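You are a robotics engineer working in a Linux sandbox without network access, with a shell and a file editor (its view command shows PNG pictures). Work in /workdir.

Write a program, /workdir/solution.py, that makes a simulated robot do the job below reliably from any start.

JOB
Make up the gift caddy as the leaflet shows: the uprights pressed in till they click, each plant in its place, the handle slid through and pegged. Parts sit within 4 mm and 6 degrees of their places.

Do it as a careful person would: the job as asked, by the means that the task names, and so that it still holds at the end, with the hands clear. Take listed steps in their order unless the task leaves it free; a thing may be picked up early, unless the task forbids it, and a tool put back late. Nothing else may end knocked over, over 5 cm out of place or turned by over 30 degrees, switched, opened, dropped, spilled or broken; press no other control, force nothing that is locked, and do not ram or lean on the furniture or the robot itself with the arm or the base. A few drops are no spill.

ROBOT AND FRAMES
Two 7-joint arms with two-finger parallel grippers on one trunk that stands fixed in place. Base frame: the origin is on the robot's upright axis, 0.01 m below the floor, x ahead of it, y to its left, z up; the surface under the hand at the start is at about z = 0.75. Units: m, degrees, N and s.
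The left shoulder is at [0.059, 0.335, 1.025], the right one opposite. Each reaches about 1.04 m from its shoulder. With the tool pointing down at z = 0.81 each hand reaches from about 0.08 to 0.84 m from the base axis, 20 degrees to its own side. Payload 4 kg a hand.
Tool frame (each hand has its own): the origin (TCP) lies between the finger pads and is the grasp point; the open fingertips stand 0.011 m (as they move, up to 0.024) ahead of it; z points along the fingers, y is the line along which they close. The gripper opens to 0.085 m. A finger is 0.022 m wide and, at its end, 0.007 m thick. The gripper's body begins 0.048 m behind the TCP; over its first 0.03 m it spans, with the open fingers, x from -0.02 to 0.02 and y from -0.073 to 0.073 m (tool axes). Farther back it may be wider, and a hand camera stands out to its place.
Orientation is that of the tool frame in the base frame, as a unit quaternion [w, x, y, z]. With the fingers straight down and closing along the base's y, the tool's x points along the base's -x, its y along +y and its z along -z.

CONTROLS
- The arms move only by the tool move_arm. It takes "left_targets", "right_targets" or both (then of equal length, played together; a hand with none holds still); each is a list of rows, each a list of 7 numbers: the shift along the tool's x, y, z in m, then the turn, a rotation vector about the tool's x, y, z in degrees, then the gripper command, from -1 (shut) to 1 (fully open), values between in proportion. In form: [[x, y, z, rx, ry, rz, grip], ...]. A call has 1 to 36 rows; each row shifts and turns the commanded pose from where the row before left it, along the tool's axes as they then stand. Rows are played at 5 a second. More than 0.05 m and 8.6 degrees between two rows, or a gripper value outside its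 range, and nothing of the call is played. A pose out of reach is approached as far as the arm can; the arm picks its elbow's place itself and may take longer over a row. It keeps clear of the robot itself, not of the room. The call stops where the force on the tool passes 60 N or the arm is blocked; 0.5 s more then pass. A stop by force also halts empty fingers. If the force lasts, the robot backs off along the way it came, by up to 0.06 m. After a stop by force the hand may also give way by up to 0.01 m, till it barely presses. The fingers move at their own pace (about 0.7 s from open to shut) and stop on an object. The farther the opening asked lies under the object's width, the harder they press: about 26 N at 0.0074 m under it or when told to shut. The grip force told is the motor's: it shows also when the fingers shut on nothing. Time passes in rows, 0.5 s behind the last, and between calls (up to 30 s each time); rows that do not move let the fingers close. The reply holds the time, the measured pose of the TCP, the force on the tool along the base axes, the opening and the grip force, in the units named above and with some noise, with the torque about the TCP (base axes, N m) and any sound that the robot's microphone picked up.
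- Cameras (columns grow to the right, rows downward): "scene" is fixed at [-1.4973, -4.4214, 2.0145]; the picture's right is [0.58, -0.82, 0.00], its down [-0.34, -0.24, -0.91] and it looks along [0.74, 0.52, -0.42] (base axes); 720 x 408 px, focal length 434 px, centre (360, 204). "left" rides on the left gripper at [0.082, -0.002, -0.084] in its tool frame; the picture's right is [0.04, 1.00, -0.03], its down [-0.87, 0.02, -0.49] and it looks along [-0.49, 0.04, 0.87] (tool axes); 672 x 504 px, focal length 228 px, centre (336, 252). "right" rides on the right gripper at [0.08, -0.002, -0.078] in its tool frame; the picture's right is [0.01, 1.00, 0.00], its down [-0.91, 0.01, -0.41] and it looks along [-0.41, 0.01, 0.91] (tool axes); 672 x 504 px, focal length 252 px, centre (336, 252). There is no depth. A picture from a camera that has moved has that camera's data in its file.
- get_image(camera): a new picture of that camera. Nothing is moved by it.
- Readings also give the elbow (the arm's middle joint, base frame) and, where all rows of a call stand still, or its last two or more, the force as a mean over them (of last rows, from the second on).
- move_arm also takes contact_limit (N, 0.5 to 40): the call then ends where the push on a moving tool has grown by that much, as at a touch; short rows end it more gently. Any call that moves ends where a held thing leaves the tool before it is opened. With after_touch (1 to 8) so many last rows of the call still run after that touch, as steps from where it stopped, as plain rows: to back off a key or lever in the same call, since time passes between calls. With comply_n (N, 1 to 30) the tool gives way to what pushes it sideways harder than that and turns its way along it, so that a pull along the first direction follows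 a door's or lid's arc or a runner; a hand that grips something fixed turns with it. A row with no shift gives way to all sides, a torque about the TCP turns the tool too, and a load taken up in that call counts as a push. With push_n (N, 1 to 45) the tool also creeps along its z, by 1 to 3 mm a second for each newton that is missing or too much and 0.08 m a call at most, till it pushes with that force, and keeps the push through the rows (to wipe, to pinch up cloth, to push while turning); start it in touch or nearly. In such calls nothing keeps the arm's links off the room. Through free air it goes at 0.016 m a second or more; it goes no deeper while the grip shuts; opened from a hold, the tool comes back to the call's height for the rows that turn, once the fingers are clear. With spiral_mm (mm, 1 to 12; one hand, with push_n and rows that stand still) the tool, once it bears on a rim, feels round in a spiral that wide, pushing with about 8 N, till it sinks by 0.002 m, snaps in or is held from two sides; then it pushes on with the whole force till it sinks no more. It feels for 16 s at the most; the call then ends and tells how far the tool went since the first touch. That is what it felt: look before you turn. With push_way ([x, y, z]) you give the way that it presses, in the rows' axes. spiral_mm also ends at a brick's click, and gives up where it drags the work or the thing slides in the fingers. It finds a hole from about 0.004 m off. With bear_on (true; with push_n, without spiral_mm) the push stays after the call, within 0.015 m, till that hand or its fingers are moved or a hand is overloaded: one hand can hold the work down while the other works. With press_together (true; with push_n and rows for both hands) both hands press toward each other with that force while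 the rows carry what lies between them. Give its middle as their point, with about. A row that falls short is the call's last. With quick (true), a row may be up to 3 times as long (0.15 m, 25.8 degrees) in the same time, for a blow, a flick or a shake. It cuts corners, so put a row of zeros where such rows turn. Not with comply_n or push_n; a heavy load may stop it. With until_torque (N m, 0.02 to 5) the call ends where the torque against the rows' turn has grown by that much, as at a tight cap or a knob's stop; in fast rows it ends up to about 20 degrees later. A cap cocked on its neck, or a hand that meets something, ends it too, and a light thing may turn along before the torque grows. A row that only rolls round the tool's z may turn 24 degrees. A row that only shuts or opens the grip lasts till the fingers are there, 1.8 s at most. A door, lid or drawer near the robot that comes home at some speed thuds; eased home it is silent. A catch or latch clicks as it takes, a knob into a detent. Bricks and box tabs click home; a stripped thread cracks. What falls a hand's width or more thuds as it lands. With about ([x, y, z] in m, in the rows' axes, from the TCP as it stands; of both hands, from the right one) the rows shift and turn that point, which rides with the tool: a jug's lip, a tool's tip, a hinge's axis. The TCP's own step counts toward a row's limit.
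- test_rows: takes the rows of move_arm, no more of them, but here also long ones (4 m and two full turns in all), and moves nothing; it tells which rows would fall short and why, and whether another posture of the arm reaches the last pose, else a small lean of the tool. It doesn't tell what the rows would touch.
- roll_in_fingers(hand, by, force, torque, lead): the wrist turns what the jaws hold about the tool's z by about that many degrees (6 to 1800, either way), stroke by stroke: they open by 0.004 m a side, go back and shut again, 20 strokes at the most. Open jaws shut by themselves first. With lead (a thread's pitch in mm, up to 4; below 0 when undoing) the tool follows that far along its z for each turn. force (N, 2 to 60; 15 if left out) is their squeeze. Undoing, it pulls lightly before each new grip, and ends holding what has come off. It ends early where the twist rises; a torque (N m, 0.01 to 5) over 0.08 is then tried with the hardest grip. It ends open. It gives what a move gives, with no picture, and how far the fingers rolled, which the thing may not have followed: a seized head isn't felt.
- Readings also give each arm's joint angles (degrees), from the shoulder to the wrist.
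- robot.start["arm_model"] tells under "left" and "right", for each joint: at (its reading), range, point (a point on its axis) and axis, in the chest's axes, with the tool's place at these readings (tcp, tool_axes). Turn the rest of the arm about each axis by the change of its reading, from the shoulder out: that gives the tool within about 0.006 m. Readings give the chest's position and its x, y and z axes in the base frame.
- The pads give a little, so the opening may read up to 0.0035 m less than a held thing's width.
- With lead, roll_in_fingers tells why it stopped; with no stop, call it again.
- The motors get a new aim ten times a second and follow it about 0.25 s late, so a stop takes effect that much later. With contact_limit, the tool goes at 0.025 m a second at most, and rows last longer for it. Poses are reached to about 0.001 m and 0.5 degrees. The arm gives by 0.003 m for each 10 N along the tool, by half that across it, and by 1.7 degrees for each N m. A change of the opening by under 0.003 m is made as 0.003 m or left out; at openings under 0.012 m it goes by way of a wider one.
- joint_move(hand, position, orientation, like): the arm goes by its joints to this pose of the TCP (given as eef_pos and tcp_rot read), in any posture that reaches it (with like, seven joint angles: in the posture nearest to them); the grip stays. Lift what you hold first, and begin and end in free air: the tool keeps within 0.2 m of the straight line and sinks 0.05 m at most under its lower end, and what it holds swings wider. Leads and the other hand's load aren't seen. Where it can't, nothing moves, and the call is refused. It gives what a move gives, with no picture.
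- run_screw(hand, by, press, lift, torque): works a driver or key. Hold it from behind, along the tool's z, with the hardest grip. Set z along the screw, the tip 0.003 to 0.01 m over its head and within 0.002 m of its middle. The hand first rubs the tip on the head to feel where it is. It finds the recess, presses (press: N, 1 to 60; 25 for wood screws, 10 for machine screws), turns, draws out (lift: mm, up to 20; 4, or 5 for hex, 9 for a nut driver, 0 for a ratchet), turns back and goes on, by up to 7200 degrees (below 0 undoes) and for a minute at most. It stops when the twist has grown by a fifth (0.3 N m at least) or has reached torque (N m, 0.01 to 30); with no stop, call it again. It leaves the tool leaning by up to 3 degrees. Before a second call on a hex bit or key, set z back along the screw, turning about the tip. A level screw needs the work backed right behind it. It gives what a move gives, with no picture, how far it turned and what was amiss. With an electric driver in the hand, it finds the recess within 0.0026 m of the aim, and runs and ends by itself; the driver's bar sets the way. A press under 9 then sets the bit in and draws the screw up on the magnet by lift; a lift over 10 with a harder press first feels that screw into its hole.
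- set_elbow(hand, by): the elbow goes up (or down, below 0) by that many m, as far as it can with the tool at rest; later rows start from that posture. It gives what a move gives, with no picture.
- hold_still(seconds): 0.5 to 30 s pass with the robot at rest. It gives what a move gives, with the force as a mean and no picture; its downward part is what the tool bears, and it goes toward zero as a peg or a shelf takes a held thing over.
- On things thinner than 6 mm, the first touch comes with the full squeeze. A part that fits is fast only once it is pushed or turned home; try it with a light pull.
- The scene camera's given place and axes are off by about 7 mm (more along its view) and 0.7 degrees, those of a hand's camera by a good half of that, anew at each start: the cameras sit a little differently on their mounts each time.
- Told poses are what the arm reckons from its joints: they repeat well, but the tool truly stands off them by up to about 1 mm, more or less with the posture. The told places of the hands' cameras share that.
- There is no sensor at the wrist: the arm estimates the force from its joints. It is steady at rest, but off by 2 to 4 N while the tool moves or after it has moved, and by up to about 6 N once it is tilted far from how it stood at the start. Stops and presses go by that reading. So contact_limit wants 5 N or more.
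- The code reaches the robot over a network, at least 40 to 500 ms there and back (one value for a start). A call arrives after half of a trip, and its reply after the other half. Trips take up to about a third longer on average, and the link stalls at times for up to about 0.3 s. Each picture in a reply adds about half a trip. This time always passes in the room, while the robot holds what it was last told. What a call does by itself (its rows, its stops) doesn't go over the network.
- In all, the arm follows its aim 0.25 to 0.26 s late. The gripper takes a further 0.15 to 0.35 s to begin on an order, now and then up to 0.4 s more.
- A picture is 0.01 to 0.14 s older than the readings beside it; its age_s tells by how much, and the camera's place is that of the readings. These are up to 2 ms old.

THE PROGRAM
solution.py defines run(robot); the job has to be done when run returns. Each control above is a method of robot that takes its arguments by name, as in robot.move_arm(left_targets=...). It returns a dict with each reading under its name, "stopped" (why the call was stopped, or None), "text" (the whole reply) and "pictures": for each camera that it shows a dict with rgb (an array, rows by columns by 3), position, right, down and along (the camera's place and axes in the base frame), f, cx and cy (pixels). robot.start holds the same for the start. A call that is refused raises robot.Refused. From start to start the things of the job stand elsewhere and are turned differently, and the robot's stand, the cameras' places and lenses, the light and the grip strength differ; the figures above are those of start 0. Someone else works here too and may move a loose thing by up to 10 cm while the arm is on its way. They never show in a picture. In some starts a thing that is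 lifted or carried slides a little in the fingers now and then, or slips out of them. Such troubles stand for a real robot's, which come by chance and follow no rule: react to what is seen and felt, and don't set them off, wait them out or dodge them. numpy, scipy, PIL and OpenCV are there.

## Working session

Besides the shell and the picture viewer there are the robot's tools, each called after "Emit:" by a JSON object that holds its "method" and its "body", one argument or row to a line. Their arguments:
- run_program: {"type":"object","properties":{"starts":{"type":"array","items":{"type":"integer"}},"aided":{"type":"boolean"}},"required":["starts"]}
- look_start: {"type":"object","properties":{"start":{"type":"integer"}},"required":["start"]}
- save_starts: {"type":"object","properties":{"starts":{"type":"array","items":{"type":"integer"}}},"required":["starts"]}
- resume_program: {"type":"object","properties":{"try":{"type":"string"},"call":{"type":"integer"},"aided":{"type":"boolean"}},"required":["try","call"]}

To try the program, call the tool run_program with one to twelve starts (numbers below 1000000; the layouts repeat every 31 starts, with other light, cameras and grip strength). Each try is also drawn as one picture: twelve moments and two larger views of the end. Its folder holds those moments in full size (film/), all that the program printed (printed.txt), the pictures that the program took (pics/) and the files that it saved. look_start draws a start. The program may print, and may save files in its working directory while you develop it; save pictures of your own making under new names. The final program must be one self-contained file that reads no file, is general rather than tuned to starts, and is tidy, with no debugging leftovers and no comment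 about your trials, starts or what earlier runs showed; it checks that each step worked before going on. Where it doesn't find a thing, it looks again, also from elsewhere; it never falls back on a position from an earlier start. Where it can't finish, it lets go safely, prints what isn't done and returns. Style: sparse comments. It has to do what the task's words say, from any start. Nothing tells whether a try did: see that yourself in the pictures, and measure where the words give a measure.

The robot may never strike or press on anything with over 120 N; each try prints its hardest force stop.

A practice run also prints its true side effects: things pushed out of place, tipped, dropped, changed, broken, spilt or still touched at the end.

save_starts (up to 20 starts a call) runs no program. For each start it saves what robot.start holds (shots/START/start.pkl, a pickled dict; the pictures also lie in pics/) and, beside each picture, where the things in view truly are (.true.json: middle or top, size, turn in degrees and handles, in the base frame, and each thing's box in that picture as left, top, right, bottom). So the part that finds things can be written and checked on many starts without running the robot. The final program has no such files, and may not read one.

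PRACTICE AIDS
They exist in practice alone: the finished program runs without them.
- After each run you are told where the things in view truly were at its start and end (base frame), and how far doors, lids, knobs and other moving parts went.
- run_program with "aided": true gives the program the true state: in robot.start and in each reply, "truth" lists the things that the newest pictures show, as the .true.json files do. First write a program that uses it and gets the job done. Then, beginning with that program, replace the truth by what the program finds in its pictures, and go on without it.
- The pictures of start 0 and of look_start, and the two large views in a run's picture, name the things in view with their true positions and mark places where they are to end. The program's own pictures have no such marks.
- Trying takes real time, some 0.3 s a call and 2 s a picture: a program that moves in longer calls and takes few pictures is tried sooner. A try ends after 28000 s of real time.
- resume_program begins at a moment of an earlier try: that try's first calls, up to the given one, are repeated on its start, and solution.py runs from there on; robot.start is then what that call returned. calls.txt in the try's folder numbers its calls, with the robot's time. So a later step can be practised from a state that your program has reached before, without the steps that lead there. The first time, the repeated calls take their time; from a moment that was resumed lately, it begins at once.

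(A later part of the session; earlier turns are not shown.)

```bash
# ---------------------------------------------------------------- the job

SURVEY = {"right": [(0.46, -0.26, 1.08, -20, 24), (0.50, -0.10, 1.08, -5, 14), (0.58, -0.12, 1.09, -80, 5), (0.65, -0.25, 1.10, 180, -6),
                    (0.62, -0.52, 1.10, 170, 0), (0.58, -0.60, 1.09, 80, 8), (0.46, -0.56, 1.08, 20, 10)],
          "left": [(0.47, 0.36, 1.08, -40, 12), (0.60, 0.42, 1.09, 275, 5), (0.65, 0.18, 1.10, 180, -6), (0.56, 0.06, 1.08, 80, 2),
                   (0.52, -0.02, 1.08, 5, 10), (0.45, 0.12, 1.08, 15, 26)]}
ROUNDS = 20


def must(why, what):
    if why:
        raise Trouble(f"{what}: {why}")


class Job:
    def __init__(self, robot):
        self.rig, self.scene, self.rng = Rig(robot), Scene(), np.random.default_rng(0)
        self.arms = list(self.rig.arms.values())
        self.surveys = self.setbacks = 0
        for arm in self.arms:
            arm.view_of(robot.start["pictures"][arm.name])

    @property
    def held(self):
        return [arm.held for arm in self.arms if arm.held]

    def other(self, arm):
        return self.rig.arms[OTHER[arm.name]]

    def around(self, arm):
        return self.scene.obstacles(arm.held) + STAND + self.other(arm).solid()

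    # ---- moving about

    def travel(self, arm, goal, joints=None):
        """Takes the hand through free air."""
        q, worth = arm.chain.styles(goal[None, None])
        near = np.abs(q[0, :, 0] - (arm.joints if joints is None else joints)).max(1) / (400 if joints is None else 5)
        joints = q[0, (np.maximum(worth[0], -2) - near).argmax(), 0]
        arm.haven, why = None, "no free way"
        for _ in range(3):
            for hop in route(arm.chain, arm.joints, joints, arm.balls(), self.around(arm), bool(arm.held), self.rng) or ():
                why = arm.swing_to(goal if np.array_equal(hop, joints) else arm.chain.forward(hop)[0], hop)
                if why:
                    break
            if not why:
                arm.haven = goal
                return
            note("travel", why)
            if not any(harmless in why for harmless in ("no free way", "refused", "left the tool")):
                break
        must(why, f"the {arm.name} hand didn't get through")

    def park(self, arm):
        """Takes a hand out of the way; with a load it stays over the bench."""
        spot = (0.5, 0.45 * SIDE[arm.name] - 0.08, self.scene.table + 0.38) if arm.held else (0.28, 0.72 * SIDE[arm.name], 1.1)
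        if dist(arm.pose[:3, 3], spot) > 0.02:
            poses = np.array([frame(spot, R @ (arm.pose[:3, :3] if arm.held else tool_down(0))) for R in spins(12)])
            q, worth = arm.chain.styles(poses[:, None])
            k, style = np.unravel_index((worth - np.abs(q[:, :, 0] - arm.joints).max(2) / 150).argmax(), worth.shape)
            self.travel(arm, poses[k], q[k, style, 0])

    # ---- looking

    def survey(self):
        """Looks over the whole bench, each time from slightly different places."""
        views = []
        for arm in self.arms[::-1]:
            if not arm.held:
                self.park(self.other(arm))
                arm.opening = OPEN
                for stop in SURVEY[arm.name]:
                    x, y, z, yaw, pitch = stop + self.rng.uniform(-1, 1, 5) * (0.03, 0.03, 0, 10, 3) * bool(self.surveys)
                    self.travel(arm, frame((x, y, z), tool_down(yaw, pitch)))
                    arm.rest(3 if arm.width < OPEN - 0.003 else 1)
                    views.append(arm.snap())
        self.surveys += 1
        self.scene.read(views, self.held)

    def look(self, arm):
        """A new picture, checked for things that have gone from their places."""
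        arm.rest(loaded=True)
        view, scene = arm.snap(), self.scene
        for thing in [scene.caddy, *scene.loose]:
            if thing not in self.held and dist(view.eye, thing.middle) < 0.5:
                bare, seen = share([view], thing, "bench", scene.cover(thing))
                note("bare", thing.shape.name, bare, seen) if bare > 0.15 and seen > 0.3 else None
                if bare > 0.4 and seen > 0.5:
                    raise Trouble(f"the {thing.shape.name} is gone from its place")
        return view

    def watch(self, arm, probes, wish, keep_off):
        """A picture of the probes by a free hand."""
        worker = self.other(arm)
        cover = worker.solid() + solid_of(self.scene.things, worker.held)
        arm.opening = OPEN
        for goal, joints in itertools.islice(vantages(arm, probes, wish, self.around(arm) + keep_off, cover), 4):
            try:
                self.travel(arm, goal, joints)
            except Trouble:
                if self.held:
                    continue
                raise
            arm.rest(3 if arm.width < OPEN - 0.003 else 1)
            return arm.snap()
        raise Trouble("no view of the work")

    def refit(self, views, thing):
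        """Corrects a thing's pose; returns whether it was in sight."""
        seen, cover = copy(thing), self.scene.cover(thing)
        if thing.shape in PLANTS or not in_sight(views, thing, cover):
            return False
        tilt = 0.3 if thing.shape is UPRIGHT or thing.pose[2, 2] < 0.9999 else 0.03
        quality = fit(views, seen, (3, 3, 0.5, tilt, tilt, 1), (8, 4, 2), cover)
        note("refit", seen, quality, thing.pose)
        if quality < 0.4:
            raise Trouble(f"the {thing.shape.name} isn't where it was")
        self.scene.move(thing, seen.pose)
        return True

    def feel_out(self, arm, views, slips):
        """Finds how the held thing sits in the fingers, trying these slips (mm across, mm down, degrees)."""
        thing, tool = arm.held, arm.pose
        cover = self.scene.cover(thing)
        play = (4, 2, 4, 3, 4, 0.1) if thing.shape in PLANTS else (4, 0.7, 4, 0.4, 4, 0.4)
        best = (0, thing.pose)
        for x, down, lean in slips:
            trial = Thing(thing.shape, shifted(tool @ nudge((x, 0, 0, 0, lean, 0)) @ arm.hold, -down / 1000 * Z), thing.scale)
            quality = fit(views, trial, play, (10, 6, 3, 2) if len(slips) > 1 else (4, 2), cover, tool)
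            best = max(best, (quality - 0.03 * bool(x or down or lean), trial.pose), key=lambda pair: pair[0])
            if quality > 0.85:
                break
        note("in hand", Thing(thing.shape, best[1], thing.scale), best[0], thing.pose)
        if best[0] > 0.4:
            thing.pose = best[1]
            arm.take(thing)
        return best[0]

    # ---- handling

    def fetch(self, errand):
        arm, thing, grip = errand.arm, errand.thing, errand.grip
        thing.pose = thing.pose @ errand.pick_turn
        width = grip.width * thing.scale

        def tool(up):
            return raised(thing.pose @ grip.pose(thing.scale), up)

        self.park(self.other(arm))
        self.travel(arm, tool(errand.pick_lift), errand.pick_joints)
        arm.opening = OPEN
        self.refit([self.look(arm)], thing)
        arm.opening = pick_opening(grip, thing.scale)
        must(arm.line(tool(0.075 if thing.shape in (UPRIGHT, *PLANTS) else 0.04), 0.025), "on the way down")
        self.refit([self.look(arm)], thing)
        why = arm.line(tool(0), 0.02, contact_limit=7)
        must(dist(arm.pose[:3, 3], tool(0)[:3, 3]) > 0.003 and why, f"reaching round the {thing.shape.name}")
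        if thing.shape in PLANTS:
            arm.grip(width)
            arm.snug()
            for _ in range(2):
                arm.shift(-0.003 * Z, 0.002, loaded=True)
                arm.shift(0.003 * Z, loaded=True)
                arm.snug()
        else:
            arm.grip(0.0)
            thing.pose = shifted(thing.pose, -carry(inv(arm.pose), thing.point(*grip.spot))[1] * arm.pose[:3, 1])
        note("grip", arm.width * 1000, width * 1000, arm.squeeze)
        if arm.squeeze < 8 or not (0.6 * width if thing.shape in PLANTS else width - 0.004) < arm.width < width + 0.005:
            raise Trouble(f"the fingers didn't close on the {thing.shape.name}")
        arm.grasp = grip
        arm.take(thing)
        if thing in self.scene.loose:
            self.lift(errand)

    def lift(self, errand):
        arm, start = errand.arm, errand.arm.aim
        why = arm.shift(0.03 * Z, 0.008)
        if errand.plain and (why or arm.slid > 0.003):
            arm.line(start, 0.008, contact_limit=6)
            arm.let_go(pick_opening(errand.grip, errand.thing.scale))
            raise Trouble(f"the {errand.thing.shape.name} didn't hold")
        arm.snug() if errand.thing.shape in PLANTS else None
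        must(arm.line(shifted(start, errand.pick_lift * Z), 0.03), "lifting")

    def release(self, errand):
        arm = errand.arm
        arm.let_go(put_opening(errand.grip, errand.thing.scale))
        start = arm.pose
        arm.haven = raised(start, max(errand.lift, 0.08))
        if errand.seat:
            if not errand.seat.part:
                self.scene.loose.remove(errand.thing)
            errand.seat.part = errand.thing
            errand.seat.done = errand.thing.shape in PLANTS or self.rig.clicked
            if not errand.sliding:
                errand.thing.pose = errand.home
        must(arm.line(raised(start, 0.02), 0.01) or arm.line(raised(start, errand.lift), 0.025), "drawing back")
        arm.haven = None

    def sink(self, errand, gap):
        """Feels the held thing down from `gap` over its seat; returns whether it went in."""
        arm = errand.arm
        must(arm.poise(errand.tool(errand.mouth + gap), arm.hold[:3, 3]), "coming over the seat")
        why = arm.shift((errand.short - 0.004 * (errand.short == 0) - errand.height) * Z, 0.004, contact_limit=7, loaded=True)
        note("down", bool(why), errand.height * 1000, arm.force)
        if errand.height < (errand.short + 0.003 if errand.short else 0.018):
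            return True
        arm.shift(0.02 * Z, 0.01)
        return False

    def aim_at_seat(self, errand, views, slips):
        """Measures the held thing against its seat; returns how far it is aside."""
        scene, thing = self.scene, errand.thing
        marks = [scene.caddy] * self.refit(views, scene.caddy)
        if errand.seat and thing.shape is PEG:
            bar, hole = scene.bar_seat.part, errand.place[:3, 3]
            marks = [bar.near(hole, 0.08)]
            quality = fit(views, marks[0], (3, 1, 1, 0.3, 0.2, 0.2), (6, 3, 2), scene.cover(bar), frame(hole, bar.pose[:3, :3]))
            note("mark", marks[0], quality, bar.pose)
            must(quality < 0.4 and "not found", "the handle's end")
            bar.pose = marks[0].pose
        for view, mark in itertools.product(views, marks):
            register(view, mark, scene.cover(scene.caddy if mark is scene.caddy else scene.bar_seat.part))
        if self.feel_out(errand.arm, views, slips) < 0.4:
            raise Trouble(f"the {thing.shape.name} can't be made out in the fingers")
        note("miss", (errand.home - thing.pose)[:2, 3] * 1000, errand.height * 1000)
        return dist(errand.home[:2, 3], thing.pose[:2, 3])

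    def lower(self, errand):
        """Brings the held thing over its place and down; the other hand watches where that takes more care."""
        arm, thing, viewer = errand.arm, errand.thing, self.other(errand.arm)
        self.park(viewer)
        self.travel(arm, errand.tool(errand.lift), errand.joints)
        own = self.look(arm)
        if (self.refit([own], self.scene.caddy) or not errand.seat) and errand.plain and arm.slid < 0.002 and thing.shape is not PEG:
            if thing.shape in PLANTS or self.feel_out(arm, [own], STILL) > 0.6:
                if self.sink(errand, 0.02):
                    return
                own = self.look(arm)
        ring = np.c_[circle(1, count=4), np.zeros(4)]
        probes = np.r_[carry(thing.pose, ring * min(0.02, thing.shape.size[0] / 2) + 0.01 * Z),
                       carry(errand.place, ring * 0.008 + (errand.mouth + 0.012) * Z)[:4 * (thing.shape not in PLANTS)]]
        across = arm.pose[:3, 1]
        sweep = union((hand_solid(0.06) + HAND_CAMERAS).at(errand.tool(up)) for up in (0, errand.lift / 2))
        side = self.watch(viewer, probes, lambda d: 3 * np.abs(d @ across) - 3, sweep)
        planned = arm.hold
        self.aim_at_seat(errand, [own, side], SLID if errand.plain else SWUNG)
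        moved = inv(planned) @ arm.hold
        if dist(rotvec(moved[:3, :3])) > 8:
            raise Trouble(f"the {thing.shape.name} has turned in the fingers")
        must(arm.line(errand.tool(errand.height), 0.02, 4), "over the seat")
        for _ in range(3):
            for _ in range(3 * (thing.shape not in PLANTS and bool(errand.seat))):
                must(arm.poise(errand.tool(errand.mouth + 0.006), arm.hold[:3, 3]), "coming over the seat")
                if self.aim_at_seat(errand, [self.look(arm), viewer.snap()], STILL) < 0.0006:
                    break
            if self.sink(errand, 0.006):
                return
            self.aim_at_seat(errand, [self.look(arm), viewer.snap()], SLID)
        raise Trouble(f"the {thing.shape.name} doesn't go in")

    def press(self, seat):
        """Presses on a part's top with the shut fingertips, harder and harder till it is home."""
        part, scene = seat.part, self.scene
        top = part.point(0, 0, part.shape.size[2])
        arm, goal, joints = press_stance(self.arms, top, scene.obstacles(part) + STAND)
        must(not arm and "out of reach", f"pressing the {part.shape.name}")
        self.park(self.other(arm))
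        self.travel(arm, shifted(goal, 0.06 * Z), joints)
        arm.opening = OPEN
        self.verify(seat, [self.look(arm)])
        arm.grip(0.0)
        self.rig.heard.clear()
        must(arm.line(shifted(goal, part.point(0, 0, part.shape.size[2] + 0.008) - top), 0.02), "coming over the part")
        arm.shift(-0.03 * Z, 0.004, contact_limit=6, loaded=True)
        for force in (15, 25, 35, 45, 45) if part.shape is UPRIGHT else (8,):
            if not self.rig.clicked:
                why = arm.rest(6, push_n=force, push_way=[float(v) for v in -arm.pose[2, :3]], loaded=True)
                note("push", force, why, arm.force, self.rig.heard, (carry(arm.pose, press_tip(arm.pose)) - top) * 1000)
        arm.aim = arm.pose
        seat.done = True
        must(arm.line(arm.haven, 0.015), "drawing back")
        arm.opening = OPEN
        self.verify(seat, [self.look(arm)])

    def verify(self, seat, views):
        self.refit(views, self.scene.caddy)
        self.scene.check(views, seat)
        if not seat.part:
            raise Trouble(f"the {seat.shape.name} isn't in its seat")

    def thread(self, errand):
        """Slides the held handle through the windows that lie ahead of it, and home."""
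        arm, bar, scene = errand.arm, errand.thing, self.scene
        if bar in scene.loose:
            self.park(self.other(arm))
            self.travel(arm, errand.home @ frame(-BAR_RUN * bar.scale * X) @ inv(arm.hold), errand.joints)
        posts = sorted((t for t in scene.fitted if t.shape is UPRIGHT), key=lambda t: t.middle @ errand.home[:3, 0])
        for post, behind in zip(posts, (None, posts[0])):
            if (post.middle - bar.point(BAR_END, 0, 0)) @ errand.home[:3, 0] > 0:
                self.enter(errand, post, behind)
        axis = bar.pose[:3, 0]
        must(arm.shift(axis * ((errand.home - bar.pose)[:3, 3] @ axis - errand.short), 0.005, loaded=True), "sliding the handle home")

    def enter(self, errand, post, behind):
        """Gets the handle's tip into an upright's window."""
        arm, bar, scene, viewer = errand.arm, errand.thing, self.scene, self.other(errand.arm)
        axis, tip = errand.home[:3, 0], np.array([BAR_END * bar.scale, 0, 0])

        def window():
            return post.point(0, 0, WINDOW_Z)

        def gap():
            return (window() - carry(bar.pose, tip)) @ axis

        def measure(views, slips):
            self.refit(views, scene.caddy)
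            head, cover = post.near(window(), 0.08), scene.cover(post)
            note("post", head, fit(views, head, (2, 2, 2, 0.1, 0.1, 0.3), (4, 3, 2), cover, frame(window())), post.pose)
            post.pose = head.pose
            for view in views:
                register(view, head, cover)
            if self.feel_out(arm, views, slips) < 0.4:
                raise Trouble("the handle can't be made out in the fingers")

        self.park(viewer) if behind else None
        must(arm.shift(bar.pose[:3, 0] * (gap() - 0.02), 0.012, loaded=True), "sliding the handle")
        probes = carry(frame(window(), errand.home[:3, :3]), [(x, y, z) for x in (-0.012, -0.03) for y, z in ((0, 0.011), (0.009, 0), (-0.009, 0))])
        sweep = union((hand_solid(0.03) + HAND_CAMERAS).at(shifted(arm.pose, t * axis)) for t in (0.04, 0.08))
        for _ in range(3):
            views = [self.watch(viewer, probes, lambda d: -3 * d[:, 2] - 2 * np.abs(d @ axis + 0.4), sweep)]
            first = unit(np.cross(axis, views[0].eye - window()))
            views.append(self.watch(viewer, probes, lambda d: 4 * np.abs(d @ first) - 3.6 - 2 * np.abs(d @ axis + 0.3), sweep))
            measure(views, SLID)
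            if behind:
                pivot = behind.point(0, 0, WINDOW_Z)
                pivot = bar.pose[:3, 3] + bar.pose[:3, 0] * ((pivot - bar.pose[:3, 3]) @ bar.pose[:3, 0])
                goal = frame(pivot, swing(bar.pose[:3, 0], window() - pivot)) @ frame(-pivot) @ bar.pose
            else:
                goal = frame(window() - axis * (gap() + tip[0]), errand.home[:3, :3])
            note("tip", (carry(goal, tip) - carry(bar.pose, tip)) * 1000, rotvec(goal[:3, :3] @ bar.pose[:3, :3].T))
            must(arm.poise(goal @ inv(arm.hold), carry(arm.hold, tip)), "aiming the handle")
            before = window()
            viewer.snap()
            why = arm.shift(bar.pose[:3, 0] * (gap() + 0.002), 0.003, contact_limit=6, loaded=True)
            note("in", bool(why), gap() * 1000, arm.force)
            measure([viewer.snap()], STILL)
            note("pushed", (window() - before) * 1000, gap() * 1000)
            if gap() < 0.002:
                return
            must(arm.shift(bar.pose[:3, 0] * (gap() - 0.02), 0.005, loaded=True), "drawing the handle back")
        raise Trouble("the handle doesn't go into the window")

    # ---- the order of work

    def choose(self):
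        """The best way to fill the hardest of the seats whose turn it is."""
        scene, due = self.scene, self.scene.due
        astray = self.held or [t for t in scene.loose if scene.caddy.solid.distance(t.middle * (1, 1, 0) + scene.table * Z) < 0.005]
        best = []
        for seat in due:
            errands = [Errand(scene, thing, seat).plan(self.arms) for thing in astray[:1] or scene.loose
                       if thing.shape is seat.shape and self.setbacks < 3]
            best += sorted((e for e in errands if e.arm), key=lambda e: e.worth)[-1:]
        if best:
            return (max if astray else min)(best, key=lambda e: e.worth)
        for thing in astray[:1] or self.rng.permutation([t for t in scene.loose if t.shape in [seat.shape for seat in due]]):
            errand = relay(scene, thing, [seat for seat in due if seat.shape is thing.shape], self.arms, self.rng)
            if errand and errand.arm:
                return errand
        raise Trouble(f"no {due[0].shape.name} within reach")

    def advance(self):
        scene = self.scene
        seat = next((seat for seat in scene.due if seat.part), None)
        if seat and seat.shape is not BAR and not self.held:
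            return self.press(seat)
        errand = Stroke(scene, seat.part, seat).plan(self.arms) if seat and not self.held else self.choose()
        must(not errand.arm and "out of reach", f"the {errand.thing.shape.name}")
        note("PLAN", errand, errand.seat)
        if not self.held:
            self.fetch(errand)
        self.rig.heard.clear()
        (self.thread if errand.sliding else self.lower)(errand)
        self.release(errand)
        self.setbacks = 0
        if not errand.seat:
            return self.survey()
        errand.arm.opening = OPEN
        self.verify(errand.seat, [self.look(errand.arm)])

    def back_off(self):
        """Takes the hands out of the work after a setback."""
        for arm in self.arms:
            arm.aim = arm.pose
            if arm.haven is not None and dist(arm.pose[:3, 3], arm.haven[:3, 3]) > 0.01:
                if arm.held is self.scene.bar_seat.part or not arm.held:
                    arm.let_go(min(arm.width + 0.016, OPEN))
                    arm.haven = raised(arm.pose, np.clip(self.scene.table + 0.26 - arm.pose[2, 3], 0.05, 0.15))
                arm.line(arm.haven, 0.02)
            arm.haven = None

    def run(self):
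        for arm in self.arms:
            arm.shift((1.1 - arm.pose[2, 3]) * Z)
        for _ in range(ROUNDS):
            try:
                self.back_off()
                self.setbacks = (self.setbacks + 1) * bool(self.held)
                if self.setbacks != 1:
                    self.survey()
                if not self.scene.due:
                    break
                while self.scene.due:
                    self.advance()
            except (Trouble, self.rig.robot.Refused) as trouble:
                print(f"Setback: {trouble}")
        for arm in self.arms:
            self.park(arm)


STILL = [(0, 0, 0)]
SLID = list(itertools.product((0, -8, 8), (0, 8, 16), (0, -5, 5)))
SWUNG = SLID + list(itertools.product((0,), (0, 10), leans(10, 18, 26, 34, 42, 50, 60)))


def run(robot):
    Job(robot).run()
EOF
python - <<'EOF'
from ed import sub
s=open('debug.py').read()
s=s.replace("filled=[s.filled for s in S.seats]","seats=[(s.part and s.part.pose, s.done) for s in S.seats]")
s=s.replace("''.join('01'[s.filled] for s in _D['job'].scene.seats)","''.join('0?1'[bool(s.part)+bool(s.done)] for s in _D['job'].scene.seats)")
s=s.replace("note(' *', control, str(r.get('stopped'))[:110], r.get('heard'))","note(' *', control, str(r.get('stopped'))[:90], r.get('heard'), [(round(x.width*1000,1), x.squeeze) for x in self.arms.values() if x.width<0.08])")
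s=s.replace("held={a.name: S.loose.index(a.held) for a in job.arms if a.held in S.loose}","held={a.name: S.things.index(a.held) for a in job.arms if a.held and a.held in S.things}, clutter=list(vars(S.clutter).values()), lenses={a.name:(a.lens.correction,a.lens.cast) for a in job.arms}")
s+='''
_adv = Job.advance
def _a(self):
    pickle.dump(_D['views'], open('views.pkl', 'wb')) if _D['n'] % 7 == 0 else None
    _adv(self)
Job.advance = _a
ROUNDS = 6
'''
open('debug.py','w').write(s)
s=open('draw.py').read()
s=s.replace("        for s,f in zip(S.seats,d['filled']): s.filled=f\n","""        for s,(p,f) in zip(S.seats,d.get('seats',[])): s.part,s.done=(None if p is None else Thing(s.shape,p,S.scale)),f
        for s,f in zip(S.seats,d.get('filled',[])):
            if f: s.part,s.done=Thing(s.shape,S.place(s),S.scale),True
        if 'clutter' in d: S.clutter=Solid(*d['clutter'])
""")
s=s.replace("next((S.loose[i] for i in d['held'].values()),None)","next((S.things[i+('filled' in d)] for i in d['held'].values()),None)")
open('draw.py','w').write(s)
EOF
./build.sh debug.py
sed -i "s/getattr(th,'q',1)/1/; s/    out+=\['L %.2f'.*/    out+=[len(S.loose),len(S.bare),'yaw %.0f'%heading(S.caddy.pose[:,0])]/; s/clutter=list(vars(S.clutter).values()))/clutter=list(vars(S.clutter).values()),bare=S.bare)/" t_scene.py
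sed -i "s/S.clutter=Solid(\*d\['clutter'\]); return S/S.clutter=Solid(*d['clutter']); S.bare=d['bare']; return S/" draw.py
cat par.sh; time ./par.sh t_scene.py
```

```text
1997 ../solution.py
#!/bin/bash
export OMP_NUM_THREADS=1 OPENBLAS_NUM_THREADS=1
cd /workdir/dev; python $1 31 1 2 3 4 5 6 7 8 9 > /tmp/a.txt 2>&1 & python $1 10 11 12 13 14 15 16 17 18 19 > /tmp/b.txt 2>&1; wait; cat /tmp/a.txt /tmp/b.txt
31 green 1 0.5 q1.00 wood 3 0.8 q1.00 plant 6 2.1 q1.00 red 2 0.7 q1.00 11 3026 yaw 96 16s
1 green 1 0.4 q1.00 wood 3 0.5 q1.00 plant 6 1.8 q1.00 red 2 0.6 q1.00 11 2789 yaw 87 15s
2 green 1 0.5 q1.00 wood 3 2.0 q1.00 plant 6 2.1 q1.00 red 2 0.3 q1.00 11 2542 yaw 161 15s
3 green 1 0.4 q1.00 wood 3 1.0 q1.00 plant 6 0.7 q1.00 red 2 0.3 q1.00 11 2263 yaw 89 16s
4 green 1 1.1 q1.00 wood 3 2.2 q1.00 plant 6 3.7 q1.00 red 2 0.9 q1.00 11 2771 yaw 63 17s
5 green 1 1.0 q1.00 wood 3 2.0 q1.00 plant 6 2.3 q1.00 red 2 2.0 q1.00 11 2927 yaw 86 19s
6 green 1 0.7 q1.00 wood 3 1.0 q1.00 plant 6 1.2 q1.00 red 2 1.2 q1.00 11 2770 yaw 134 16s
7 green 1 0.2 q1.00 wood 3 1.6 q1.00 plant 6 1.2 q1.00 red 2 0.9 q1.00 11 1854 yaw 89 15s
8 green 1 0.5 q1.00 wood 3 0.7 q1.00 plant 6 1.1 q1.00 red 2 0.8 q1.00 11 2840 yaw 97 17s
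9 green 1 1.4 q1.00 wood 3 1.9 q1.00 plant 6 4.0 q1.00 red 2 1.1 q1.00 11 2734 yaw 94 16s
10 green 1 1.6 q1.00 wood 3 2.5 q1.00 plant 6 2.1 q1.00 red 2 2.0 q1.00 11 2107 yaw 96 17s
11 green 1 1.6 q1.00 wood 3 1.8 q1.00 plant 6 2.8 q1.00 red 2 1.6 q1.00 11 2567 yaw 97 17s
12 green 1 1.3 q1.00 wood 3 1.2 q1.00 plant 6 1.7 q1.00 red 2 1.3 q1.00 11 2738 yaw 16 15s
13 green 1 1.3 q1.00 wood 3 1.4 q1.00 plant 6 1.9 q1.00 red 2 1.2 q1.00 11 2539 yaw 67 15s
14 green 1 1.8 q1.00 wood 3 1.9 q1.00 plant 6 1.9 q1.00 red 2 1.6 q1.00 11 2305 yaw 108 14s
15 green 1 0.8 q1.00 wood 3 1.5 q1.00 plant 6 2.2 q1.00 red 2 0.9 q1.00 11 2787 yaw 78 15s
16 green 1 0.6 q1.00 wood 3 0.6 q1.00 plant 6 1.9 q1.00 red 2 1.1 q1.00 11 2690 yaw 78 15s
17 green 1 1.1 q1.00 wood 3 1.0 q1.00 plant 6 2.1 q1.00 red 2 1.0 q1.00 11 2694 yaw 3 16s
18 green 1 1.2 q1.00 wood 3 0.7 q1.00 plant 6 1.3 q1.00 red 2 1.2 q1.00 11 2858 yaw 102 16s
19 green 1 0.4 q1.00 wood 3 0.6 q1.00 plant 6 1.8 q1.00 red 2 0.6 q1.00 11 2241 yaw 115 19s
real	2m44.414s
user	5m19.405s
sys	0m1.956s
```

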